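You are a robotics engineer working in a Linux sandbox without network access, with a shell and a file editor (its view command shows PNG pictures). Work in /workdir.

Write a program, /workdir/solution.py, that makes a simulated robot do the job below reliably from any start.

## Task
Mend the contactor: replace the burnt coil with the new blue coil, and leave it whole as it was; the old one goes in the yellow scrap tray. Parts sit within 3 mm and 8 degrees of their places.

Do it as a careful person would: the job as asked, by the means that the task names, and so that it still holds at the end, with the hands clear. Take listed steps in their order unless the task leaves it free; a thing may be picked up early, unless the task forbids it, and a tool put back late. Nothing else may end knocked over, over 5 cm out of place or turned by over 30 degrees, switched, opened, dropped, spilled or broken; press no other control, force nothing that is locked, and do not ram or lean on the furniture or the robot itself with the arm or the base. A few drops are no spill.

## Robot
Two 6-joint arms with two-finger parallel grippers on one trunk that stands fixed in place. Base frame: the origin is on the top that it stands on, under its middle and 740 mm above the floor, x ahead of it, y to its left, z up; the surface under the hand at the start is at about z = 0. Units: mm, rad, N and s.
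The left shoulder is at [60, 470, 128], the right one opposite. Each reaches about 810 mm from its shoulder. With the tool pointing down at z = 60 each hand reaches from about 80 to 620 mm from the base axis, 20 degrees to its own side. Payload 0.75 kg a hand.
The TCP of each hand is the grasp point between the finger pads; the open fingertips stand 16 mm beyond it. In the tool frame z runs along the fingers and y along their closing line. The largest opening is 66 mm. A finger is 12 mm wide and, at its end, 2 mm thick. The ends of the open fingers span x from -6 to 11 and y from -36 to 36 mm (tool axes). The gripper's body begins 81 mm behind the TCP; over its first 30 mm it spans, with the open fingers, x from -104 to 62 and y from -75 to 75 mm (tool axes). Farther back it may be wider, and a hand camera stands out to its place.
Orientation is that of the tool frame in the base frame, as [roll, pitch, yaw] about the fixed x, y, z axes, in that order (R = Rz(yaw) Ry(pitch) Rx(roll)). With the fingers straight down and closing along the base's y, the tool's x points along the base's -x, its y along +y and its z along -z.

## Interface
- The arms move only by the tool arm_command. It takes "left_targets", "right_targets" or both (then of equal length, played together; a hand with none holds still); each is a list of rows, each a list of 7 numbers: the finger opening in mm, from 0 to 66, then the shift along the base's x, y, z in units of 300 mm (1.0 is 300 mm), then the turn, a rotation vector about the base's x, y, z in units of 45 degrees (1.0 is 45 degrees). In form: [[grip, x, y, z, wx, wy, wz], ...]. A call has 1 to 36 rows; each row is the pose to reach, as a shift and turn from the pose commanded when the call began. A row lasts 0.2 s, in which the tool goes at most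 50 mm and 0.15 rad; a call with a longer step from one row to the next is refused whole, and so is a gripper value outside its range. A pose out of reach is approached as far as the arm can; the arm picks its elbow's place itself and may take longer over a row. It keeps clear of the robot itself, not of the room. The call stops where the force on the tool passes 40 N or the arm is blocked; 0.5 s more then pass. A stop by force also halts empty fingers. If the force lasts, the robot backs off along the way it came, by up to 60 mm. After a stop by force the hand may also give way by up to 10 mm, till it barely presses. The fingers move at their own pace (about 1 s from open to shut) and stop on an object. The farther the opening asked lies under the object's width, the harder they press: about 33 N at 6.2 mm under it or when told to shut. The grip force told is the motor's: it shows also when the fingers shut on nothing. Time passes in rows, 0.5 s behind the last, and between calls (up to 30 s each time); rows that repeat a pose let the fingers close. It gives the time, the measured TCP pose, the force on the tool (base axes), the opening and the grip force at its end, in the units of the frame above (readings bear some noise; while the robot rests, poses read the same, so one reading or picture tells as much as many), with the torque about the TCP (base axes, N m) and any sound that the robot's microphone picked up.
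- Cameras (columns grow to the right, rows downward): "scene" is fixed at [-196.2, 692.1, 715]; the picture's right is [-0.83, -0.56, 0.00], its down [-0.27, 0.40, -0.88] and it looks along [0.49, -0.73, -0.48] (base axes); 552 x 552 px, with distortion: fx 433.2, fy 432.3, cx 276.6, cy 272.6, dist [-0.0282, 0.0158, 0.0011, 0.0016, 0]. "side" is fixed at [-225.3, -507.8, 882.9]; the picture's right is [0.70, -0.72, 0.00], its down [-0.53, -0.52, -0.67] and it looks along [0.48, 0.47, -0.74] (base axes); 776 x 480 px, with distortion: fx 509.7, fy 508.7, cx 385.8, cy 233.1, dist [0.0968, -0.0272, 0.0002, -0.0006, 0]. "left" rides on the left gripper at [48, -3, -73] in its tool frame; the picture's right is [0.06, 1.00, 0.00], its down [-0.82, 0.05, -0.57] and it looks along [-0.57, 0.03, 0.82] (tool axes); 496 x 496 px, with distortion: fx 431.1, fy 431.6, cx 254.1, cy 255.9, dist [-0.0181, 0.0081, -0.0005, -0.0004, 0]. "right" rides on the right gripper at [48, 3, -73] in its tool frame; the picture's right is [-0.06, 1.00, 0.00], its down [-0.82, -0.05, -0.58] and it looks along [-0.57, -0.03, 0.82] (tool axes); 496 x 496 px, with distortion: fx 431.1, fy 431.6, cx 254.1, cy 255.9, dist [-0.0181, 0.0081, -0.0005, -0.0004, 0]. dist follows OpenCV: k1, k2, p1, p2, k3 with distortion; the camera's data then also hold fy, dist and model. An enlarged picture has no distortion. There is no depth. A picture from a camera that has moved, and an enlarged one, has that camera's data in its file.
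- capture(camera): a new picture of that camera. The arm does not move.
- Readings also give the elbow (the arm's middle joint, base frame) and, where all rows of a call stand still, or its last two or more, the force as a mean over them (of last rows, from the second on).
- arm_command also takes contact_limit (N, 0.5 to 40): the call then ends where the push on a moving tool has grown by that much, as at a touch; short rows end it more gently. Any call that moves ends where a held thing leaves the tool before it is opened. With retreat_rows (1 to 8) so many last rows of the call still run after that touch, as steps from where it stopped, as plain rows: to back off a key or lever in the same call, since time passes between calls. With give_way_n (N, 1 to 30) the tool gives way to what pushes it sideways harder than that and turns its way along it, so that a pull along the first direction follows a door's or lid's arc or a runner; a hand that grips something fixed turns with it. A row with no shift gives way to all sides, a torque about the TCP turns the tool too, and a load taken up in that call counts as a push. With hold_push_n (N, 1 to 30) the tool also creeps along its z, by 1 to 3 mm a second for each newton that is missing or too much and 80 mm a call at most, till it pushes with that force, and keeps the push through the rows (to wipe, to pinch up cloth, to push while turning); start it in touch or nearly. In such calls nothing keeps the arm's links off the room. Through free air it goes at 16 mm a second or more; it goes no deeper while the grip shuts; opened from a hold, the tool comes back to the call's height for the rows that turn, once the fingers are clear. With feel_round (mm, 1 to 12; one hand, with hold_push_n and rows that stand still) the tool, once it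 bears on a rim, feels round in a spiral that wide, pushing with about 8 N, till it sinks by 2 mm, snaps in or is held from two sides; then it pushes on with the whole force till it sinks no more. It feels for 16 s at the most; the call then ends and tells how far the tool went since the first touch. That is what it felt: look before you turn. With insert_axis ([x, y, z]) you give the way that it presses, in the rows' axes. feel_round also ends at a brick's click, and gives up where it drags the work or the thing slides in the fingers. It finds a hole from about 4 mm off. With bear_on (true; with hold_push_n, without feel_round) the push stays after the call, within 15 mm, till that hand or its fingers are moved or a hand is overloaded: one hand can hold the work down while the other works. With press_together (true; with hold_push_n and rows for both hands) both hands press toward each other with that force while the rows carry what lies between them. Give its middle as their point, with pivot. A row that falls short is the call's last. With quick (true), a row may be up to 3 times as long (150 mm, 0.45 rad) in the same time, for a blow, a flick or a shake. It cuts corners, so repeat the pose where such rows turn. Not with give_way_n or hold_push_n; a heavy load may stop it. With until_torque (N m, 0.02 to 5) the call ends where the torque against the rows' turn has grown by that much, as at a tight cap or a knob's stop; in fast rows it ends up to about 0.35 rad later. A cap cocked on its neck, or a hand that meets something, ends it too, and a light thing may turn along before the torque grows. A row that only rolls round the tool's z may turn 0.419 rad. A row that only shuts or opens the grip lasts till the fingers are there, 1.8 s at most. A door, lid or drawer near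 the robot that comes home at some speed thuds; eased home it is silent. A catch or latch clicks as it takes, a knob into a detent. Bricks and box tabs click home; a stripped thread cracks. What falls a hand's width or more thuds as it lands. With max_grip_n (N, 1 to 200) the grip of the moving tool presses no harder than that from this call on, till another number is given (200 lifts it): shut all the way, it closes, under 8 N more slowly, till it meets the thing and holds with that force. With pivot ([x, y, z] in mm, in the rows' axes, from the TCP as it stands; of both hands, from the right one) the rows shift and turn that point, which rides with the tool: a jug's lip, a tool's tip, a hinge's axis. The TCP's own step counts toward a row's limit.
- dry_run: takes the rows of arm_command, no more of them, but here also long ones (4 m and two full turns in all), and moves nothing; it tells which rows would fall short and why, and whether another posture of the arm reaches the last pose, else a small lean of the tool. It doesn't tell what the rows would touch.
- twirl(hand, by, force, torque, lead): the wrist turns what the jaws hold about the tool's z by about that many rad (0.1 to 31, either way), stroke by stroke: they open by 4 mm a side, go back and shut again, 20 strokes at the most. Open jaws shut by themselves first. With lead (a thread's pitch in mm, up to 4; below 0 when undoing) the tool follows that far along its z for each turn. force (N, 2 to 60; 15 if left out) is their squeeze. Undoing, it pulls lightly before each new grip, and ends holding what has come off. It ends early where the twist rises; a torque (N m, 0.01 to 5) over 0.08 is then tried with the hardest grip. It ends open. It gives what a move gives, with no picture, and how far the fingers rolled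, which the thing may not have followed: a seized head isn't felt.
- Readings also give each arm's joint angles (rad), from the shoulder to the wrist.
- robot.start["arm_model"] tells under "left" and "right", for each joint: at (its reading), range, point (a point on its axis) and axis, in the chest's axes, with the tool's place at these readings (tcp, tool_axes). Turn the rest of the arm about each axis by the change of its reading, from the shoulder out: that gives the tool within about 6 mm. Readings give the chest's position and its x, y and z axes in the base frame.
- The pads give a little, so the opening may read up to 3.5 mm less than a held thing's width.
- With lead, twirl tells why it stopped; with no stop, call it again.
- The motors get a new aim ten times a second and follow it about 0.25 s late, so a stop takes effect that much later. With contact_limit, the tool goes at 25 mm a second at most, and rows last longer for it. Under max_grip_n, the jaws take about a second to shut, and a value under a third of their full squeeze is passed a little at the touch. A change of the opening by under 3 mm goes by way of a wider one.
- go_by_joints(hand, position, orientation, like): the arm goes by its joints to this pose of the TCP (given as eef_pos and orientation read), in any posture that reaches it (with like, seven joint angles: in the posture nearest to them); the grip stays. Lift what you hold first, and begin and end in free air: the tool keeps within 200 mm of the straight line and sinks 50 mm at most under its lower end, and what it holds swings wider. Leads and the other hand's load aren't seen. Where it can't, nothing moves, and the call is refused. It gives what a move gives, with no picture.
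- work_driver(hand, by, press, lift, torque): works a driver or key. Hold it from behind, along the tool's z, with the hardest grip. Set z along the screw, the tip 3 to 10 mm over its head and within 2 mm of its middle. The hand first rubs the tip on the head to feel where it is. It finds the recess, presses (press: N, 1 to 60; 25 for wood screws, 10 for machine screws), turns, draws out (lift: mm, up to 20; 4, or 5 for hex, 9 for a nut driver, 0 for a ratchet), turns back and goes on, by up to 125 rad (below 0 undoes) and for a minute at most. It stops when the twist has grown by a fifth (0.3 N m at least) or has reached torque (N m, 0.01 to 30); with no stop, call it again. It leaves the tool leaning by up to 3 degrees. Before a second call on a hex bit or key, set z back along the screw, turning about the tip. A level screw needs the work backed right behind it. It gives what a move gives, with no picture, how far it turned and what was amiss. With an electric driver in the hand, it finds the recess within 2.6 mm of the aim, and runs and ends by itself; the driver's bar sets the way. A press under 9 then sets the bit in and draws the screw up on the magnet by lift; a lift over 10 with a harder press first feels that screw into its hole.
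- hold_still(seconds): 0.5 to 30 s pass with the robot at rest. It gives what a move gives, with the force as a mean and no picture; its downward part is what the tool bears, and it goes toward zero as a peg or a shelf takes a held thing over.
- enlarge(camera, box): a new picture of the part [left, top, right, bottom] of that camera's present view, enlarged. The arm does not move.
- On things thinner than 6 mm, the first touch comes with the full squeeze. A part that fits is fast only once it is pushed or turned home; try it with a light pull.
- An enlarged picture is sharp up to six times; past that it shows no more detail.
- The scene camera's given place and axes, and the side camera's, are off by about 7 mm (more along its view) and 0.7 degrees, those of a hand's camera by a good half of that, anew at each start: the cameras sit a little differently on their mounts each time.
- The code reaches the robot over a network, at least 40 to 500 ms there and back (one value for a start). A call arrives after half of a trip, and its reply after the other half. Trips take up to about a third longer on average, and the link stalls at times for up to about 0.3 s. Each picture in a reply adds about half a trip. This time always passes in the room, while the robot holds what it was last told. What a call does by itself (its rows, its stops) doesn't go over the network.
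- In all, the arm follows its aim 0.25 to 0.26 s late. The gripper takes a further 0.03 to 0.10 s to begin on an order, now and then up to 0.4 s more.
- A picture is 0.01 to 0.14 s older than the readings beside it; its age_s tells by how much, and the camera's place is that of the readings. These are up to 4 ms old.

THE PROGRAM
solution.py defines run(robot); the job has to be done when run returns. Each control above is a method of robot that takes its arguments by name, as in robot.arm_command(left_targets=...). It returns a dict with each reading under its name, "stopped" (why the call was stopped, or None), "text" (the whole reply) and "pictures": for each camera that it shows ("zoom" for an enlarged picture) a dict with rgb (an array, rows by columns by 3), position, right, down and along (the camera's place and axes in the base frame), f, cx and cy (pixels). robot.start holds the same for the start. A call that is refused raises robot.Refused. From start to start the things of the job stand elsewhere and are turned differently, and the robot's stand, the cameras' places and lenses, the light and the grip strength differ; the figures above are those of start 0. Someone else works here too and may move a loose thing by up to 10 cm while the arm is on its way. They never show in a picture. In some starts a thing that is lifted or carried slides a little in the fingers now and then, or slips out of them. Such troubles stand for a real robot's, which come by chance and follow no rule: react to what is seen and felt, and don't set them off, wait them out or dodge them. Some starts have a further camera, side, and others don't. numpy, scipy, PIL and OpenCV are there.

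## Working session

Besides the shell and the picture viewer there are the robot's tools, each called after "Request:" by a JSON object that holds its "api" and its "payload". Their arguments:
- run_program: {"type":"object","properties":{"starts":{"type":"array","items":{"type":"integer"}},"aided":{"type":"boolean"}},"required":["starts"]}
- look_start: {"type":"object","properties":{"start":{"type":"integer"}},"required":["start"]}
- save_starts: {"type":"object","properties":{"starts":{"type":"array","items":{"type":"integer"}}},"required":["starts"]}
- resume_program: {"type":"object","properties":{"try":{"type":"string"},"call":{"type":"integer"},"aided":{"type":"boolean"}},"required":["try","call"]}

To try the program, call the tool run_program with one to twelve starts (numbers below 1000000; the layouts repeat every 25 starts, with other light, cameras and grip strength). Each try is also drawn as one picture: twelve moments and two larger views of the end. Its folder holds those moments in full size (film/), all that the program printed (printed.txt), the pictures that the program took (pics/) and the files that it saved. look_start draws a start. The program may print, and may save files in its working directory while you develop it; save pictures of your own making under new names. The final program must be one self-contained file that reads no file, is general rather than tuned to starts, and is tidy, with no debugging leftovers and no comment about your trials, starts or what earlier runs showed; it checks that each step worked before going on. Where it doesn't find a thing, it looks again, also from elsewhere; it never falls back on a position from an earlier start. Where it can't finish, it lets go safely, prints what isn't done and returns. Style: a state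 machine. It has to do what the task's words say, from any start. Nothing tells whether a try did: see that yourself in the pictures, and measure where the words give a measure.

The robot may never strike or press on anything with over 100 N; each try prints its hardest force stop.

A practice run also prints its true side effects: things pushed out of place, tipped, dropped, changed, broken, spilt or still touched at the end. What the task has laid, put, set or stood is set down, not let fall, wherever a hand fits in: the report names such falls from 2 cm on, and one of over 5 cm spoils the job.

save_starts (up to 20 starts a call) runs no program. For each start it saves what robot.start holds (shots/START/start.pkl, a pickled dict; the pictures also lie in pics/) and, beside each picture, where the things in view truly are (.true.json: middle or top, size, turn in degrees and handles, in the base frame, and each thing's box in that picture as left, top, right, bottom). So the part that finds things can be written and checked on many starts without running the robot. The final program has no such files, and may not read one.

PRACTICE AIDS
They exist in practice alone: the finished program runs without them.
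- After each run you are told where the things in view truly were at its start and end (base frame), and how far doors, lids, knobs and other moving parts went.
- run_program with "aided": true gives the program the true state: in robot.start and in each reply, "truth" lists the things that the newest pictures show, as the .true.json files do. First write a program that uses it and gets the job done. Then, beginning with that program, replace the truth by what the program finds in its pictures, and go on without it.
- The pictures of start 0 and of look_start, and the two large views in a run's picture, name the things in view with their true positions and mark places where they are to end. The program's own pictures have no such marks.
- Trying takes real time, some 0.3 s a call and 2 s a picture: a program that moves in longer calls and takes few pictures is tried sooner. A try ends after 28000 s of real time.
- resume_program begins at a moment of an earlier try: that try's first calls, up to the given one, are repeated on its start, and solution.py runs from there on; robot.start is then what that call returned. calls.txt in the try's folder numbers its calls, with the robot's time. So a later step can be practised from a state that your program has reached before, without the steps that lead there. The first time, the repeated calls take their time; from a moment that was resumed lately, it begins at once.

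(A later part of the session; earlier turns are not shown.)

```bash
cd /workdir; cat src/a_geom.py src/b_shapes.py
```

```text
import itertools
import math
from enum import Enum, auto

import cv2
import numpy as np
from scipy.spatial.transform import Rotation

DEG = math.pi / 180


# ---------------------------------------------------------------- geometry (mm, rad)

def frame(rot=np.eye(3), pos=(0, 0, 0)):
    pose = np.eye(4)
    pose[:3, :3], pose[:3, 3] = rot, pos
    return pose


def turn(vector):
    return Rotation.from_rotvec(vector).as_matrix()


def level(x=0.0, y=0.0, z=0.0, yaw=0.0):
    return frame(turn([0, 0, yaw]), (x, y, z))


def inv(pose):
    return frame(pose[:3, :3].T, -pose[:3, :3].T @ pose[:3, 3])


def apply(pose, points):
    return np.asarray(points, float) @ pose[:3, :3].T + pose[:3, 3]


def nudge(pose, step):
    """The pose shifted by step[:3] and turned about its own origin by step[3:]."""
    step = np.asarray(step, float)
    return frame(turn(step[3:]) @ pose[:3, :3], pose[:3, 3] + step[:3])


def gap(start, end):
    """The step that nudges start into end."""
    rot = Rotation.from_matrix(end[:3, :3] @ start[:3, :3].T)
    return np.r_[end[:3, 3] - start[:3, 3], rot.as_rotvec()]


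def raised(pose, height):
    return nudge(pose, [0, 0, height, 0, 0, 0])


def yaw_of(pose):
    return math.atan2(pose[1, 0], pose[0, 0])


def on_level(pose, height):
    return level(*pose[:2, 3], height, yaw_of(pose))


def tilt_of(pose):
    return math.acos(np.clip(pose[2, 2], -1, 1))


def wrap(angle, period=2 * math.pi):
    return (angle + period / 2) % period - period / 2


def norm(vector):
    return float(np.linalg.norm(vector))


def unit(vectors):
    return vectors / (np.linalg.norm(vectors, axis=-1, keepdims=True) + 1e-12)


def box_corners(size):
    return np.array(list(itertools.product((-0.5, 0.5), (-0.5, 0.5), (0, 1)))) * size


def lever(arm):
    """Maps a step about some point to the step of a point that lies `arm` from it."""
    matrix = np.eye(6)
    matrix[:3, 3:] = np.cross(np.eye(3), arm).T
    return matrix


def spread(shift, angle, axes=np.eye(3)):
    """Covariance of a pose from its deviations along and about the given axes."""
    both = np.kron(np.eye(2), axes)
    return both @ np.diag(np.r_[np.ones(3) * shift, np.ones(3) * angle] ** 2) @ both.T


# ---------------------------------------------------------------- shapes of the things

# Log brightness, log(red / green) and log(blue / green) of each material.
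MATERIALS = {
    'bench': (4.8, -0.16, -0.12), 'steel': (4.9, 0.0, 0.0), 'black': (3.7, 0.0, 0.0),
    'core': (4.4, 0.0, 0.0), 'brass': (4.8, 0.3, -0.7), 'red': (4.3, 0.9, 0.0),
    'white': (5.3, 0.0, -0.08), 'grey': (4.8, 0.0, 0.0), 'blue': (4.5, -0.55, 0.6),
    'burnt': (3.6, 0.05, 0.0), 'yellow': (4.8, 0.2, -1.3), 'shade': (3.6, 0.0, 0.0),
    'any': (np.nan, np.nan, np.nan),
}
SIDE_SHADING = 0.35


class Shape:
    """A rigid thing: boxes that hide what is behind them, and points along its edges."""

    def __init__(self):
        self.boxes = np.zeros((0, 6))
        self.colours = np.zeros((0, 3))
        self.discs = np.zeros(0, bool)
        self.points = np.zeros((0, 3))
        self.tangents = np.zeros((0, 3))

    def _edge(self, points, tangents):
        self.points = np.vstack([self.points, points])
        self.tangents = np.vstack([self.tangents, np.broadcast_to(tangents, points.shape)])

    def _solid(self, material, x, y, half_x, half_y, low, high, disc=False):
        self.boxes = np.vstack([self.boxes, [x - half_x, y - half_y, low, x + half_x, y + half_y, high]])
        self.colours = np.vstack([self.colours, MATERIALS[material]])
        self.discs = np.r_[self.discs, disc]

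    def line(self, start, end, trim=1.0, pitch=2.5):
        start, end = np.array(start, float), np.array(end, float)
        length = norm(end - start)
        count = max(0, round((length - 2 * trim) / pitch))
        along = trim + (np.arange(count) + 0.5) / count * (length - 2 * trim)
        self._edge(start + along[:, None] * unit(end - start), unit(end - start))

    def box(self, material, x, y, half_x, half_y, low, high, edges='top', trim=1.0, pitch=2.5):
        self._solid(material, x, y, half_x, half_y, low, high)
        corners = [(x + i * half_x, y + j * half_y) for i, j in ((1, 1), (-1, 1), (-1, -1), (1, -1))]
        for here, there in zip(corners, corners[1:] + corners[:1]):
            if 'top' in edges:
                self.line((*here, high), (*there, high), trim, pitch)
            if 'foot' in edges:
                self.line((*here, low), (*there, low), trim, pitch)
            if 'upright' in edges:
                self.line((*here, low), (*here, high), 1.0, pitch)

    def disc(self, material, x, y, radius, low, high):
        self._solid(material, x, y, radius, radius, low, high, True)
        angle = np.arange(10) * math.pi / 5
        cos, sin, zero = np.cos(angle), np.sin(angle), np.zeros(10)
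        self._edge(np.c_[x + radius * cos, y + radius * sin, zero + high], np.c_[-sin, cos, zero])

    def joined(self, other, height):
        both = Shape()
        both.boxes = np.vstack([self.boxes, other.boxes + [0, 0, height] * 2])
        both.colours = np.vstack([self.colours, other.colours])
        both.discs = np.r_[self.discs, other.discs]
        both.points = np.vstack([self.points, other.points + [0, 0, height]])
        both.tangents = np.vstack([self.tangents, other.tangents])
        return both

    def cast(self, pose, origin, rays):
        """How far along each ray the shape is met, and its colour there."""
        origin = apply(inv(pose), origin)
        rays = rays @ pose[:3, :3]
        rays = np.where(abs(rays) < 1e-9, 1e-9, rays)[:, None]
        one, two = (self.boxes[:, :3] - origin) / rays, (self.boxes[:, 3:] - origin) / rays
        entries = np.minimum(one, two)
        near, far = entries.max(2), np.maximum(one, two).min(2)
        met = (near <= far) & (near > 0)
        if self.discs.any():
            boxes = self.boxes[self.discs]
            off = origin[:2] + near[:, self.discs, None] * rays[..., :2] - (boxes[:, :2] + boxes[:, 3:5]) / 2
            met[:, self.discs] &= np.linalg.norm(off, axis=2) < (boxes[:, 3] - boxes[:, 0]) / 2
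        near = np.where(met, near, np.inf)
        rows, first = np.arange(len(near)), near.argmin(1)
        face = unit(pose[:3, :3].T)[entries[rows, first].argmax(1)]
        colours = self.colours[first]
        colours[:, 0] -= SIDE_SHADING * (1 - abs(face[:, 2]))
        return near[rows, first], colours


# Each shape has its origin in the middle of its foot, x along its length and z up.

def housing_shape():
    shape = Shape()
    shape.box('steel', 0, 0, 74.9, 49.8, 0, 3.7, 'top', 5, 4)
    shape.box('black', 0, 0, 51.6, 37.6, 3.7, 20, 'top foot', 3, 4)
    for x, half in ((-34.2, 5.2), (0, 8.3), (34.2, 5.2)):
        shape.box('black', x, 0, half, 8.8, 20, 54.8, '')
        shape.box('core', x, 0, half, 8.8, 54.8, 55)
    for end in (-1, 1):
        shape.box('black', end * 47.25, 0, 4.55, 26.7, 20, 69.2, 'upright', pitch=4)
        for side in (-1, 1):
            shape.line((end * 47.25 + side * 4.55, -6.8, 69.2), (end * 47.25 + side * 4.55, 6.8, 69.2))
            shape.box('black', end * 47.25, side * 16.75, 4.55, 9.95, 69.2, 85.2, 'upright top')
            shape.disc('any', end * 67, side * 41, 4.3, 3.7, 4.9)
        for x in (-30, 0, 30):
            shape.box('brass', x, end * 32.7, 7, 4.8, 20, 20.8, pitch=2)
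    return shape


def cover_shape():
    shape = Shape()
    shape.box('grey', 0, 0, 55.8, 26.7, 8.2, 24, 'top foot', 3)
    for side in (-1, 1):
        shape.box('grey', side * 54.4, 0, 1.4, 26.7, 0, 8.2, 'foot')
        for x, y in itertools.product((-27, 0, 27), (13.1, 18.1, 23.1)):
            shape.box('shade', x, side * y, 7.2, 1.4, 23.9, 24.02, trim=0.5, pitch=3)
    return shape


def armature_shape():
    shape = Shape()
    shape.box('red', 0, 0, 41.2, 16.1, 9.7, 22.2, 'top foot', 3)
    shape.box('black', 0, 0, 40.4, 9.2, 0, 9.7, 'foot')
    for end in (-1, 1):
        shape.box('red', end * 45.85, 0, 4.65, 6.1, 9.7, 17, 'top foot')
    for x in (-27, 0, 27):
        shape.box('brass', x, 0, 4.8, 14.9, 22.2, 23.6)
        for side in (-1, 1):
            shape.disc('steel', x, side * 11, 2.9, 23.6, 24)
    return shape


def retainer_shape():
    shape = Shape()
    shape.box('white', 0, 0, 25.9, 17.9, 0, 9, 'top foot', 4, 2)
    shape.box('any', 0, 0, 8.7, 9.7, 8.9, 9.02, pitch=2)
    for end in (-1, 1):
        shape.disc('any', end * 18, 0, 2.8, 8.9, 9.02)
    return shape


def coil_shape(bobbin, pads):
    shape = Shape()
    shape.box(bobbin, 0, 0, 24.9, 22, 23.5, 26, 'top', 4, 2)
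    shape.box(bobbin, 0, 0, 24.9, 22, 0, 2.5, 'foot', 4, 2)
    shape.box(bobbin, 0, 0, 23.5, 20.5, 2.5, 23.5, '')
    shape.box('any', 0, 0, 8.6, 9.5, 25.9, 26.02, pitch=2)
    for end in (-1, 1):
        shape.box(pads, end * 18, -end * 17.5, 4.4, 2.9, 26, 26.2, trim=0.7, pitch=1.5)
    return shape


def tray_shape():
    shape = Shape()
    shape.box('yellow', 0, 0, 64.8, 54.8, 0, 4, 'foot', 12, 2)
    for side in (-1, 1):
        shape.box('yellow', side * 63.3, 0, 1.5, 54.8, 4, 30, '')
        shape.box('yellow', 0, side * 53.3, 64.8, 1.5, 4, 30, '')
        shape.line((side * 64.8, -55, 30), (side * 64.8, 55, 30), 12, 1.5)
        shape.line((-65, side * 54.8, 30), (65, side * 54.8, 30), 12, 1.5)
    return shape


def finger_outlines(opening):
    """For each finger, in the tool frame: the edge that the hand's camera sees, from outer to inner."""
    outline = np.array([(15, 15.5, -15), (9.3, 0.1, 16), (-0.9, 0, 15.8), (-25, 6.7, -50)])
    return [(outline + [0, opening / 2, 0]) * [1, side, 1] for side in (-1, 1)]


def finger_shape(opening):
    shape = Shape()
    one, other = finger_outlines(opening)
    for outline in (one[::-1], other):
        for start, end in zip(outline, outline[1:]):
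            shape.line(start, end, 0.6, 1)
    return shape
```

```bash
cd /workdir; cat src/c_vision.py
```

```text
# ---------------------------------------------------------------- fitting shapes to pictures

CELL = 2.5
MAP = np.dstack(np.meshgrid(np.arange(0, 560, CELL), np.arange(-520, 340, CELL), indexing='ij'))


class View:
    """An undistorted picture, its camera's pose and the things known to be in the way."""

    def __init__(self, picture):
        self.focal = np.array([picture['f'], picture.get('fy', picture['f'])])
        self.centre = np.array([picture['cx'], picture['cy']])
        rgb = picture['rgb']
        self.size = np.array(rgb.shape[1::-1])
        if 'dist' in picture:
            lens = np.array([[self.focal[0], 0, self.centre[0]], [0, self.focal[1], self.centre[1]], [0, 0, 1]])
            maps = cv2.initUndistortRectifyMap(lens, np.array(picture['dist'], float), None, lens,
                                               rgb.shape[1::-1], cv2.CV_32FC1)
            rgb = cv2.remap(rgb, *maps, cv2.INTER_CUBIC, borderMode=cv2.BORDER_REPLICATE)
        self.rgb = rgb
        left, _, right = np.linalg.svd(np.array([picture['right'], picture['down'], picture['along']]).T)
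        self.pose = frame(left @ right, picture['position'])
        log = np.log(cv2.GaussianBlur(rgb.astype(np.float32), (0, 0), 0.7) + 12)
        self.colour = np.dstack([log.mean(2), log[..., 0] - log[..., 1], log[..., 2] - log[..., 1]])
        self.free = np.zeros(rgb.shape[:2], np.uint8)
        self.free[3:-3, 3:-3] = 1
        self._slopes = self._kinds = None

    @property
    def eye(self):
        return self.pose[:3, 3]

    def depth(self, points):
        return (np.asarray(points, float) - self.eye) @ self.pose[:3, 2]

    def project(self, points):
        local = apply(inv(self.pose), points)
        return local[..., :2] / np.maximum(local[..., 2:], 1e-3) * self.focal + self.centre

    def rays(self, pixels):
        flat = (np.asarray(pixels, float) - self.centre) / self.focal
        return np.concatenate([flat, np.ones_like(flat[..., :1])], -1) @ self.pose[:3, :3].T

    def on_plane(self, pixels, height):
        rays = self.rays(pixels)
        return self.eye + rays * (height - self.eye[2]) / rays[..., 2:]

    def sample(self, image, pixels, outside=0):
        pixels = np.atleast_2d(pixels).astype(np.float32)
        grid = pixels if pixels.ndim == 3 else pixels[:, None]
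        values = cv2.remap(image, grid[..., 0], grid[..., 1], cv2.INTER_LINEAR, borderValue=outside)
        return values if pixels.ndim == 3 else values[:, 0]

    def shows(self, pixels):
        return self.sample(self.free, pixels) > 0

    def hide_fingers(self, tool, opening):
        for outline in finger_outlines(opening):
            outer, tip, heel, inner = self.project(apply(tool, outline))
            far = [tip + 900 * unit(outer - tip), heel + 900 * unit(inner - heel)]
            corners = np.int32([far[0], tip, heel, far[1]])
            cv2.fillPoly(self.free, [corners], 0)
            cv2.polylines(self.free, [corners], True, 0, 7)

    def covered(self, pose, size):
        """The mask of the pixels that a box covers."""
        corners = self.project(apply(pose, box_corners(size)))
        outline = cv2.convexHull(np.int32(np.clip(corners, -3000, 3000)))
        return cv2.fillPoly(np.zeros_like(self.free), [outline], 1)

    def hide_box(self, pose, size):
        self.free[cv2.dilate(self.covered(pose, size), np.ones((5, 5))) > 0] = 0

    def overlap(self, kind, pose, size):
        """How well a box covers just the pixels of this kind, from 0 to 1."""
        expected, found = (self.free * mask > 0 for mask in (self.covered(pose, size), self.kinds()[kind]))
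        return (expected & found).sum() / max((expected | found).sum(), 1)

    def from_above(self, image, height):
        """An image of this view laid on the bench map at some height, and where it is in sight."""
        points = np.dstack([MAP, np.full(MAP.shape[:2], float(height))])
        pixels = self.project(points)
        return self.sample(image.astype(np.float32), pixels), self.shows(pixels) & (self.depth(points) > 20)

    def kinds(self):
        """Masks of the kinds of surface, told apart by their colour against that of the bench."""
        if self._kinds is None:
            colour = cv2.GaussianBlur(self.colour, (0, 0), 1.0)
            laid, seen = self.from_above(colour, 0)
            greens = laid[seen & (abs(laid[..., 1] + 0.2) < 0.15) & (abs(laid[..., 2] + 0.14) < 0.16)]
            bench = np.median(greens, 0) if len(greens) > 200 else MATERIALS['bench']
            light, red, blue = np.moveaxis(colour - bench, 2, 0)
            green = (abs(red + 0.03) < 0.09) & (abs(blue) < 0.13) & (light > -1)
            neutral = ~green & (abs(red - 0.17) < 0.17) & (abs(blue - 0.08) < 0.22)
            self._kinds = {'bench': green, 'pale': neutral & (light > -0.6), 'dark': ~green & (light < -0.45),
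                           'red': (red > 0.45) & (blue > -0.3), 'blue': (blue > 0.35) & (red < 0),
                           'yellow': (blue < -0.45) & (red > 0.1)}
        return self._kinds

    def slopes(self):
        """Colour gradients at half size, and where they count."""
        if self._slopes is None:
            half = cv2.GaussianBlur(self.colour, (0, 0), 1.2)[::2, ::2]
            self._slopes = [cv2.Sobel(half, cv2.CV_32F, *order, scale=0.3) for order in ((1, 0), (0, 1))]
        return self._slopes, self.free[::2, ::2]


class Edges:
    """The edge points of a shape that face a camera, with the contrast expected across each."""

    def __init__(self, view, shape, pose, others=(), most=900):
        points = apply(pose, shape.points)
        pixels = view.project(points)
        keep = (view.depth(points) > 12) & (abs(pixels - view.size / 2) < view.size / 2 + 60).all(1)
        index = np.flatnonzero(keep)
        scene = [item for item in ((shape, pose), *others) if len(item[0].boxes)]
        rays = points[index] - view.eye
        reach = self._meet(scene, view.eye, rays)[0]
        index = index[(1 - reach) * np.linalg.norm(rays, axis=1) < 0.5]
        index = index[np.unique(np.linspace(0, len(index) - 1, min(most, len(index))).astype(int))]
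        self.index, self.points, self.tangents = index, shape.points[index], shape.tangents[index]
        pixels, normals = self.place(view, pose)
        (_, ahead), (_, behind) = (self._meet(scene, view.eye, view.rays(pixels + side * normals))
                                   for side in (1.5, -1.5))
        step = np.nan_to_num(ahead - behind) if len(shape.boxes) else np.tile([1.0, 0, 0], (len(index), 1))
        self.sign = np.sign(step[:, 0]) * (abs(step[:, 0]) > 0.6)
        hue = np.linalg.norm(step[:, 1:], axis=1)
        self.hue = unit(step[:, 1:]) * (hue > 0.12)[:, None]
        self.vivid = hue > 0.45
        self.weight = np.where((self.sign != 0) | (hue > 0.12), 1.0, 0.5)

    @staticmethod
    def _meet(scene, eye, rays):
        reach, colours = np.full(len(rays), np.inf), np.tile(MATERIALS['bench'], (len(rays), 1))
        for shape, pose in scene:
            near, colour = shape.cast(pose, eye, rays)
            colours = np.where((near < reach)[:, None], colour, colours)
            reach = np.minimum(near, reach)
        return reach, colours

    def place(self, view, pose):
        pixels = view.project(apply(pose, self.points))
        along = unit(view.project(apply(pose, self.points + 0.1 * self.tangents)) - pixels)
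        return pixels, np.c_[-along[:, 1], along[:, 0]]

    def response(self, step):
        """How strongly colour steps (points x ... x 3) agree with each point's expected contrast."""
        def each(values):
            return values.reshape((-1,) + (1,) * (step.ndim - 2)).astype(np.float32)
        sign = each(self.sign)
        light = np.where(sign == 0, abs(step[..., 0]), np.maximum(sign * step[..., 0], 0))
        hue = np.maximum(each(self.hue[:, 0]) * step[..., 1] + each(self.hue[:, 1]) * step[..., 2], 0)
        return np.where(each(self.vivid) > 0, np.minimum(light, 2 * hue) + hue, light + 2 * hue)


class Fit:
    """A fitted pose, its covariance, and the share of the edges in view that the picture bears out."""

    def __init__(self, pose, cov, support, count):
        self.pose, self.cov, self.support, self.count = pose, cov, support, count
        self.good = support > 0.6 and count >= 40


def slide(view, edges, poses, reach, margin=8):
    """Slides each of some nearly equal poses over the picture; gives (score, pose) at the best places."""
    (slope_x, slope_y), free = view.slopes()
    pixels, normals = edges.place(view, poses[0])
    middle, reach = np.round(pixels / 2).astype(int), int(reach / 2)
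    span = np.arange(-reach - margin, reach + margin + 1)
    rows = np.clip(middle[:, 1, None] + span, 0, free.shape[0] - 1)[:, :, None]
    cols = np.clip(middle[:, 0, None] + span, 0, free.shape[1] - 1)[:, None, :]
    across, down = slope_x[rows, cols], slope_y[rows, cols]
    nx, ny = normals.T.astype(np.float32)[:, :, None, None, None]
    strength = edges.response(nx * across + ny * down) - 0.7 * abs(ny * across - nx * down)[..., 0]
    strength = np.maximum(strength, 0)
    maps = np.where(free[rows, cols] > 0, strength / (strength + 0.15), 0.25).astype(np.float32)
    maps = np.array([cv2.dilate(one, np.ones((2, 2))) for one in maps]) * edges.weight[:, None, None]
    windows = np.lib.stride_tricks.sliding_window_view(maps.astype(np.float32), (2 * reach + 1,) * 2, (1, 2))
    found = []
    for pose in poses:
        points = apply(pose, edges.points)
        start = np.clip(np.round(view.project(points) / 2 + 0.5).astype(int) - middle + margin, 0, 2 * margin)
        total = windows[np.arange(len(start)), start[:, 1], start[:, 0]].sum(0) / edges.weight.sum()
        row, col = np.unravel_index(total.argmax(), total.shape)
        centre = view.project(points.mean(0))
        old, new = unit(view.rays([centre, centre + 2 * (np.array([col, row]) - reach)]))
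        swing = frame(turn(np.cross(old, new)), view.eye) @ frame(pos=-view.eye)
        found.append((float(total[row, col]), swing @ pose))
    return found


def refine(view, shape, pose, prior, cov, others=(), radii=(6, 4, 3, 2, 2)):
    """Pulls the shape's edges onto the nearest matching edges of the picture."""
    stiffness, support, count = np.linalg.inv(cov), 0.0, 0
    information = stiffness
    for stage, radius in enumerate(radii):
        if stage in (0, 2):
            edges = Edges(view, shape, pose, others)
        if len(edges.points) < 10:
            break
        pixels, normals = edges.place(view, pose)
        offsets, strength = edge_offsets(view, edges, pixels, normals, radius)
        seen = view.shows(pixels) * edges.weight
        points = apply(pose, edges.points)
        local = apply(inv(view.pose), points)
        pull = normals * view.focal / local[:, 2:]
        pull = np.c_[pull, -(pull * local[:, :2]).sum(1) / local[:, 2]] @ view.pose[:3, :3].T
        jacobian = np.c_[pull, np.cross(points - pose[:3, 3], pull)]
        step, noise = np.zeros(6), 0.3 * radius
        for _ in range(4):
            misses = offsets - jacobian @ step
            weights = seen * strength / (1 + (misses / noise) ** 2) / (3 * noise) ** 2
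            information = jacobian.T @ (weights[:, None] * jacobian) + stiffness
            step = np.linalg.solve(information, jacobian.T @ (weights * offsets) + stiffness @ gap(pose, prior))
        pose = nudge(pose, step)
        borne = (abs(offsets - jacobian @ step) < 1.2) * np.minimum(2 * strength, 1)
        support, count = float(seen @ borne / max(seen.sum(), 1)), int((seen > 0).sum())
    return Fit(pose, np.linalg.inv(information), support, count)


def edge_offsets(view, edges, pixels, normals, radius):
    """For each edge point: how far along its normal the likeliest edge lies, and how clear it is."""
    span = np.arange(-radius - 1.5, radius + 1.6, 0.5)
    along = np.c_[normals[:, 1], -normals[:, 0]]
    grid = pixels[:, None] + span[:, None] * normals[:, None]
    profile = sum(view.sample(view.colour, grid + side * along[:, None]) for side in (-1.2, 0, 1.2)) / 3
    strength = edges.response(profile[:, 4:] - profile[:, :-4]) * view.shows(grid)[:, 2:-2]
    before, here, after = strength[:, :-2], strength[:, 1:-1], strength[:, 2:]
    peak = (here > before) & (here >= after) & (here > 0.02)
    offsets = span[3:-3] + 0.25 * (before - after) / np.minimum(before - 2 * here + after, -1e-6) * peak
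    clear = peak * here / (here + 0.12)
    rows, best = np.arange(len(pixels)), (clear * np.exp(-(offsets / radius) ** 2)).argmax(1)
    return offsets[rows, best], clear[rows, best]


def locate(view, shape, prior, cov, others=(), tries=60):
    """The best fit of a shape round a pose that is known up to the covariance `cov`."""
    nearest = refine(view, shape, prior, prior, cov, others)
    if nearest.support > 0.86 and nearest.count > 100:
        return nearest
    edges = Edges(view, shape, prior, others, most=320)
    if len(edges.points) < 10:
        return nearest
    centre = edges.place(view, prior)[0].mean(0)
    poses, shifts = [prior], [0.0]
    for step in np.random.default_rng(0).multivariate_normal(np.zeros(6), cov, tries):
        pose = nudge(prior, step)
        moved = edges.place(view, pose)[0].mean(0)
        old, new = unit(view.rays([moved, centre]))
        poses.append(frame(turn(np.cross(old, new)), view.eye) @ frame(pos=-view.eye) @ pose)
        shifts.append(norm(moved - centre))
    found = slide(view, edges, poses, np.clip(1.3 * max(shifts), 6, 90))
    found.sort(key=lambda item: -item[0])
    fits = [refine(view, shape, pose, prior, cov, others) for _, pose in found[:4]]
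    return max(fits + [nearest], key=lambda fit: fit.support * fit.count)


def outside(points, pose, half):
    """How far points lie outside a level rectangle with these half sizes."""
    return (abs((points[..., :2] - pose[:2, 3]) @ on_level(pose, 0)[:2, :2]) - half).max(-1)


def stencil(half, yaw, rim=0.0):
    """How far each cell of a small map lies outside a turned rectangle in its middle."""
    count = math.ceil((norm(half) + rim) / CELL)
    span = np.arange(-count, count + 1) * CELL
    return outside(np.dstack(np.meshgrid(span, span, indexing='ij')), level(yaw=yaw), half)


def patches(view, kind, size, height, most=3):
    """Poses at which the view shows a level rectangle of this kind of surface, the likeliest first."""
    laid, seen = view.from_above(view.kinds()[kind], height + size[2])
    laid, seen = laid * seen, seen.astype(np.float32)
    cells, count = np.argwhere(laid > 0.5), int(norm(size[:2]) / 2 / CELL) + 4
    if len(cells) < 20:
        return []
    window = tuple(slice(max(low - count, 0), high + count) for low, high in zip(cells.min(0), cells.max(0)))
    places, yaws, scores = MAP[window], np.arange(0, 180, 10) * DEG, []
    for yaw in yaws:
        beyond, shares = stencil(size[:2] / 2, yaw, 10), []
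        for zone in (beyond <= 0, (beyond > 1) & (beyond < 9)):
            found, in_sight = (cv2.filter2D(image[window], -1, np.float32(zone / zone.sum()),
                                            borderType=cv2.BORDER_CONSTANT) for image in (laid, seen))
            shares.append(found / np.maximum(in_sight, 0.6))
        scores.append(shares[0] - shares[1] - 0.4 * (1 - in_sight))
    best, score, found = np.argmax(scores, 0), np.max(scores, 0), []
    while len(found) < most and score.max() > 0.25:
        cell = np.unravel_index(score.argmax(), score.shape)
        found.append(level(*places[cell], height, yaws[best[cell]]))
        score[np.linalg.norm(places - places[cell], axis=2) < 0.7 * size[0]] = 0
    return found
```

```bash
cd /workdir; cat src/d_arm.py src/e_room.py
```

```text
# ---------------------------------------------------------------- the arms

OPEN = 66.0
FINGERTIP = 16.0
DOWN = frame(np.diag([1.0, -1.0, -1.0]))
JOINTS = [0, 1, 3, 4, 5, 6]
UPPER_ARM, FOREARM, HAND = 306.0, 300.0, 200.0
PLAY = np.array([0.0015, 0.008, 0.005, 0.002, 0.002, 0.002])    # half the dead band of each joint
JOINT_ERROR = np.array([1.0, 1.0, 1.2, 1.8, 2.5, 4.0]) * DEG


class Setback(Exception):
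    """Something did not go as planned; the step is to be taken up again."""


def heading_of(tool):
    """The way that a downward hand's camera looks."""
    return math.atan2(-tool[1, 0], -tool[0, 0])


def downward(x, y, z, heading):
    return level(x, y, z, heading + math.pi) @ DOWN


class Arm:
    """One arm with its camera. It learns from its pictures how far its readings are off.

    The filter's state: six joint offsets, a pose error that drifts as the arm moves, and the
    x, y and yaw of the contactor.
    """

    def __init__(self, robot, side):
        self.robot, self.side, self.reply = robot, side, robot.start
        self.model = robot.start['arm_model'][side]
        self.chest = np.array(robot.start['chest position'], float)
        self.shoulder = self.chest + self.model['point'][1]
        self.drift = spread(1.0, 0.25 * DEG)
        self.state = np.zeros(15)
        self.cov = np.diag(np.r_[JOINT_ERROR ** 2, np.diag(self.drift), np.zeros(3)])
        self.slack = np.zeros(6)
        self.grip = OPEN
        self.sounds = ''
        self.load = None        # the part in the fingers
        self.hold = None        # its pose in the tool frame
        self.mount, self.mount_known = None, False
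        self.view_of(robot.start['pictures'][side])

    # ---- readings

    def reading(self, name):
        return self.reply[f'{self.side}_{name}']

    @property
    def read_pose(self):
        return frame(Rotation.from_euler('xyz', self.reading('orientation')).as_matrix(), self.reading('eef_pos'))

    def jacobian(self):
        moved, columns = np.eye(4), []
        for joint in JOINTS:
            point, axis = apply(moved, self.model['point'][joint]), moved[:3, :3] @ self.model['axis'][joint]
            columns.append(np.r_[np.cross(axis, self.reading('eef_pos') - self.chest - point), axis])
            swing = turn(axis * (self.reading('joint angles')[joint] - self.model['at'][joint]))
            moved = frame(swing, point - swing @ point) @ moved
        return np.array(columns).T

    def effect(self):
        """How the filter's state shifts and turns the tool."""
        return np.hstack([self.jacobian(), np.eye(6), np.zeros((6, 3))])

    @property
    def pose(self):
        return nudge(self.read_pose, self.effect() @ self.state)

    # ---- seeing

    def look(self):
        return self.view_of(self.robot.capture(camera=self.side)['pictures'][self.side])

    def view_of(self, picture):
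        view, opening = View(picture), self.reading('opening')
        if not self.mount_known and self.load is None:
            tool = self.read_pose
            arm = lever(tool[:3, 3] - view.eye)
            fingers = locate(view, finger_shape(opening), tool, arm @ spread(4, 0.25 * DEG) @ arm.T)
            self.mount_known = fingers.support > 0.85
            self.mount = inv(fingers.pose if fingers.good else tool) @ view.pose
        view.pose = self.pose @ self.mount
        view.hide_fingers(self.pose, opening)
        return view

    def sight(self, view, shape, pose, doubt, others=(), landmark=False, learn=True):
        """Fits a thing that is at `pose` up to the covariance `doubt`; gives the fit or None."""
        seen = -lever(pose[:3, 3] - self.pose[:3, 3]) @ self.effect()
        seen[[0, 1, 5], [12, 13, 14]] = landmark
        expected = seen @ self.cov @ seen.T + doubt
        fit = locate(view, shape, pose, expected, others)
        surprise = gap(pose, fit.pose)
        if not fit.good or surprise @ np.linalg.solve(expected, surprise) > 50:
            return None
        if learn:
            gain = self.cov @ seen.T @ np.linalg.inv(expected)
            self.state += gain @ surprise
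            self.cov -= gain @ (expected - fit.cov) @ gain.T
            fit.pose = self.pose @ self.mount @ inv(view.pose) @ fit.pose
            view.pose = self.pose @ self.mount
        return fit

    def set_landmark(self, pose, shift, angle):
        self.state[12:] = *pose[:2, 3], yaw_of(pose)
        self.cov[12:], self.cov[:, 12:] = 0, 0
        self.cov[12:, 12:] = np.diag([shift, shift, angle * DEG]) ** 2

    @property
    def landmark(self):
        return level(*self.state[12:14], 0, self.state[14])

    # ---- posture

    def wrist_roll(self, tool):
        away = tool[:2, 3] - self.shoulder[:2]
        return wrap(math.atan2(away[1], away[0]) - heading_of(tool))

    def posture(self, tool):
        """How far the wrist is from the shoulder at this pose of the tool, and where the elbow is."""
        wrist = apply(tool, (0, 0, -HAND)) - self.shoulder
        reach, out = norm(wrist), norm(wrist[:2])
        rise = math.atan2(wrist[2], out) + math.acos(
            np.clip((UPPER_ARM ** 2 + reach ** 2 - FOREARM ** 2) / (2 * UPPER_ARM * reach), -1, 1))
        return reach, self.shoulder + UPPER_ARM * np.r_[wrist[:2] / out * math.cos(rise), math.sin(rise)]

    def line(self, start, end, pace):
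        """Poses from start to end, turning the way that the wrist can."""
        swing = wrap(heading_of(end) - heading_of(start))
        swing += 2 * math.pi * round((self.wrist_roll(start) - self.wrist_roll(end) - swing) / (2 * math.pi))
        rest = gap(start, nudge(end, [0, 0, 0, 0, 0, -swing]))
        count = math.ceil(max(norm(rest[:3]) / pace, (abs(swing) + norm(rest[3:])) / 0.125, 1))
        return [nudge(nudge(start, rest * share), [0, 0, 0, 0, 0, swing * share])
                for share in np.arange(1, count + 1) / count]

    # ---- moving

    def command(self, steps, **options):
        """Runs rows, each a step from the commanded pose; gives why they were stopped, or None."""
        rows = [[float(value) for value in (self.grip, *step[:3] / 300, *step[3:] / (45 * DEG))] for step in steps]
        before = self.read_pose
        self.reply = self.robot.arm_command(**{f'{self.side}_targets': rows}, **options)
        self.sounds += ''.join(line for line in self.reply['text'].splitlines() if line.startswith('heard'))
        moved = gap(before, self.read_pose)
        kept = np.ones(15)
        kept[6:12] = 0.98 * math.exp(-norm(moved[:3]) / 300 - norm(moved[3:]) / 2)
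        self.state *= kept
        self.cov *= np.outer(kept, kept)
        self.cov[6:12, 6:12] += (1 - kept[6] ** 2) * self.drift
        if self.load and self.reading('opening') < self.load.size[1] - 8:
            lost, self.load = self.load, None
            lost.pose, lost.flat = self.pose @ self.hold, False
            raise Setback(f'the {lost.name} slipped out of the fingers')
        return self.reply['stopped']

    def follow(self, poses, **options):
        """Takes the tool through the poses, first taking up the slack of the joints that are to turn."""
        while poses:
            batch, poses = poses[:20], poses[20:]
            jacobian, error = self.jacobian(), self.effect() @ self.state
            steps = [gap(self.read_pose, nudge(pose, -error)) for pose in batch]
            first, last = np.linalg.solve(jacobian, np.array([steps[:3][-1], steps[-1] - ([0] + steps)[-2]]).T).T
            take_up = (PLAY * np.sign(first) - self.slack) * np.clip(abs(first) / 0.002 - 0.5, 0, 1)
            self.slack = np.clip(self.slack + take_up + last * min(len(steps) - 1, 3), -PLAY, PLAY)
            stopped = self.command(paced([step + jacobian @ take_up for step in steps]), **options)
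            if stopped:
                return stopped
        return None

    def go(self, poses):
        stopped = self.follow(poses)
        if stopped:
            raise Setback(f'the {self.side} arm was stopped: {stopped}')

    def move(self, target, pace):
        self.go(self.line(self.pose, target, pace))

    def settle(self, target, tolerance=1.5, tries=3):
        for _ in range(tries):
            if miss(self.pose, target) < tolerance:
                break
            self.move(target, 12)

    def press(self, force, seconds, over=None, **options):
        """Lets the tool sink for so long, bearing on what it meets with this force; it may slide over to a pose."""
        rows, options = round(seconds / 0.2), dict(options, hold_push_n=force, insert_axis=[0, 0, -1])
        if over is None:
            self.command([np.zeros(6)] * rows, **options)
        else:
            self.follow([raised(over, self.pose[2, 3] - over[2, 3] - 1)] * rows, **options)

    def set_fingers(self, opening):
        self.grip = opening
        self.command([np.zeros(6)] * 2)

    def let_go(self, opening=OPEN):
        """Opens the fingers and lifts them off."""
        if self.load:
            self.load.pose, self.load = self.pose @ self.hold, None
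        self.set_fingers(opening)
        self.move(raised(self.pose, 32), 8)
        if opening != OPEN:
            self.set_fingers(OPEN)


def paced(steps):
    """The steps, with more put between wherever one row would be too long."""
    rows, last = [], np.zeros(6)
    for step in steps:
        change = gap(nudge(np.eye(4), last), nudge(np.eye(4), step))
        count = math.ceil(max(norm(change[:3]) / 48, norm(change[3:]) / 0.145, 1))
        rows += [last + (step - last) * (index + 1) / count for index in range(count)]
        last = step
    return rows


def miss(pose, target):
    """How far apart two poses are, as felt some 40 mm from their origin."""
    step = gap(pose, target)
    return max(norm(step[:3]), 40 * norm(step[3:]))


# ---------------------------------------------------------------- room to move

HOUSING = np.array([150.0, 100.0, 86.0])
BODY = np.array([56.0, 38.0])       # half sizes of the contactor without its base plate
CRUISE = 46.0               # at this height fingers and load pass over what lies on the bench
LONGEST_REACH = 588.0
WALL_GAP = 485.0            # how far to the contactor's right the side wall lets the elbow go
MAST_RADIUS = 45.0
LEAFLET_WIDTH, LEAFLET_HEIGHT, LEAFLET_LEAN = 420.0, 265.0, 0.5
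# The corners of the gripper's body and camera, and the fingertips, in the tool frame.
BULK = np.array([(x, side * y, z) for side in (-1, 1) for x, y, z in (
    (-104, 25, -81), (-30, 75, -81), (30, 75, -81), (66, 18, -62), (40, 18, -55), (5, 38, 10))])


class Room:
    """What is known of the free bench, the leaflet and the contactor, and the routes that follow."""

    def __init__(self):
        self.housing = None
        self.top = 102.0
        self.leaflet = None     # a pose on its foot line, x pointing behind it
        self.ends = (-LEAFLET_WIDTH, LEAFLET_WIDTH)
        self.bare = np.zeros(MAP.shape[:2], bool)

    def is_bare(self, points):
        cells = np.round((points[..., :2] - MAP[0, 0]) / CELL).astype(int)
        inside = np.clip(cells, 0, np.array(self.bare.shape) - 1)
        return self.bare[inside[..., 0], inside[..., 1]] & (inside == cells).all(-1)

    def chart(self, view):
        """Enters the bare bench that a view shows."""
        bench, seen = view.from_above(view.kinds()['bench'], 0)
        bench = cv2.medianBlur(np.uint8(bench > 0.5), 3) > 0
        slant = np.linalg.norm(MAP - view.eye[:2], axis=2) / view.eye[2]
        self.bare |= bench & seen & (slant < 1.5)
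        if self.leaflet is not None:
            self.ends = [self.leaflet_end(side) for side in (-1, 1)]

    def leaflet_end(self, side):
        """Where, along the leaflet's foot line, bare bench begins behind it."""
        for along in side * np.arange(0, LEAFLET_WIDTH, 5.0):
            if self.is_bare(apply(self.leaflet, [(30, along, 0), (30, along + side * 10, 0)])).all():
                break
        return along

    def open_places(self, half, yaw, taken):
        """For each map cell, the room round a rectangle laid there; `taken` lists (pose, half sizes)."""
        free = cv2.morphologyEx(np.uint8(self.bare), cv2.MORPH_CLOSE, np.ones((3, 3)))
        for pose, extent in taken:
            free[outside(MAP, pose, extent) < 0] = 0
        fits = cv2.erode(free, np.uint8(stencil(half, yaw) <= 0), borderValue=0)
        return cv2.distanceTransform(fits, cv2.DIST_L2, 3) * CELL

    def find_leaflet(self, view):
        """Looks for a long straight line where the bench ends at something wide and pale."""
        bench, seen = view.from_above(view.kinds()['bench'], 0)
        bench, other = (bench > 0.5) & seen, (bench <= 0.5) & seen
        rows = int(60 / CELL)
        foot = bench[:-rows - 1] & np.lib.stride_tricks.sliding_window_view(other[1:], rows, 0)[:-1].all(2)
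        points = MAP[:-rows - 1][foot]
        points = points[points[:, 0] > self.housing[0, 3] + HOUSING[1] / 2]
        best = points[:0]
        for yaw in np.arange(-35, 36) * DEG:
            depth = points @ (math.cos(yaw), math.sin(yaw))
            near = abs(depth - depth[:, None]) < 1.5 * CELL
            if len(points) and near.sum(1).max() > len(best):
                best, facing = points[near[near.sum(1).argmax()]], yaw
        if len(best) * CELL > 90:
            self.leaflet = level(*best.mean(0), 0, facing)
        return self.leaflet is not None

    def leaflet_gap(self, points):
        """The least distance of the points from the leaflet, and the level way in which it grows."""
        if self.leaflet is None:
            return np.inf, np.zeros(3)
        local = apply(inv(self.leaflet), points)
        gaps = np.c_[LEAFLET_LEAN * local[:, 2] - local[:, 0], self.ends[0] - local[:, 1],
                     local[:, 1] - self.ends[1], local[:, 2] - LEAFLET_HEIGHT]
        return gaps.max(1).min(), -self.leaflet[:3, 0]

    def margins(self, arm, tool):
        """For each limit on a pose of the tool: the room to spare, and the way that gives more."""
        bulk = apply(tool, BULK)
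        reach, elbow = arm.posture(tool)
        outward = np.r_[unit(tool[:2, 3] - arm.shoulder[:2]), 0]
        wall = arm.shoulder[1] - 35 if self.housing is None else self.housing[1, 3] - WALL_GAP
        leaflet, forward = self.leaflet_gap(bulk)
        return [(LONGEST_REACH - reach, -outward),
                (elbow[1] - wall if arm.side == 'right' else arm.shoulder[1] + 60 - elbow[1], outward),
                (norm(tool[:2, 3] - arm.shoulder[:2]) - 170, outward),
                (leaflet - 15, forward),
                (np.linalg.norm(bulk[:, :2], axis=1).min() - MAST_RADIUS, np.r_[unit(tool[:2, 3]), 0])]

    def margin(self, arm, tool, beside_housing=True):
        spare = [room for room, _ in self.margins(arm, tool)] + [150 * (2.9 - abs(arm.wrist_roll(tool)))]
        if beside_housing and self.housing is not None:
            bulk = apply(tool, BULK)
            spare.append(np.maximum(outside(bulk, self.housing, BODY), bulk[:, 2] - self.top).min() - 6)
        return min(spare)

    def margin_to_work(self, arm, tool, beside_housing=True):
        """The room to spare at a pose and just over it."""
        return min(self.margin(arm, tool, beside_housing), self.margin(arm, raised(tool, 35), False))

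    def eased(self, arm, tool):
        """The pose, shifted sideways as far as its limits ask."""
        for _ in range(30):
            spare, way = min(self.margins(arm, tool), key=lambda limit: limit[0])
            if spare >= 0:
                break
            tool = nudge(tool, np.r_[way * min(1 - spare, 10), 0, 0, 0])
        return tool

    def aloft(self, arm, tool):
        """The pose, raised until the fingers and their load pass over everything near."""
        points = apply(tool, [(5, -40, FINGERTIP), (5, 0, FINGERTIP), (5, 40, FINGERTIP)])
        if arm.load:
            points = np.vstack([points, apply(tool @ arm.hold, box_corners(arm.load.size))])
        floor = self.top + 15
        if self.housing is not None:
            floor = max(CRUISE, floor - 1.2 * max(outside(points, self.housing, BODY).min() - 25, 0))
        return raised(tool, max(floor - points[:, 2].min(), 0))

    def travel(self, arm, target):
        """Takes the tool to the target, or as little over it as is safe to move at."""
        end = self.aloft(arm, self.eased(arm, self.aloft(arm, target)))
        for _ in range(3):
            start = self.aloft(arm, arm.pose)
            if start[2, 3] > arm.pose[2, 3] + 4:
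                arm.go([self.eased(arm, pose) for pose in arm.line(arm.pose, start, 12)])
            route = [self.aloft(arm, self.eased(arm, self.aloft(arm, pose)))
                     for pose in arm.line(arm.pose, end, 22 if arm.load else 32)]
            arm.go(route + [end])
            if miss(arm.pose, end) < 25:
                break
        arm.settle(end, 6, 2)

    def viewpoint(self, arm, point, height, slant):
        """A pose with the camera `height` over a point and that point `slant` ahead of the vertical, or None."""
        best, least = None, np.inf
        for heading in heading_of(arm.pose) + np.arange(-6, 6) * 30 * DEG:
            back = (height * math.tan(slant) - arm.mount[0, 3]) * np.array([math.cos(heading), math.sin(heading)])
            ideal = self.aloft(arm, downward(*point[:2] - back, point[2] + height + arm.mount[2, 3], heading))
            tool = self.eased(arm, ideal)
            shift = norm(tool[:3, 3] - ideal[:3, 3])
            cost = shift + 12 * abs(arm.wrist_roll(tool) - arm.wrist_roll(arm.pose))
            if shift < 0.4 * height and self.margin(arm, tool) > -1 and cost < least:
                best, least = tool, cost
        return best
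```

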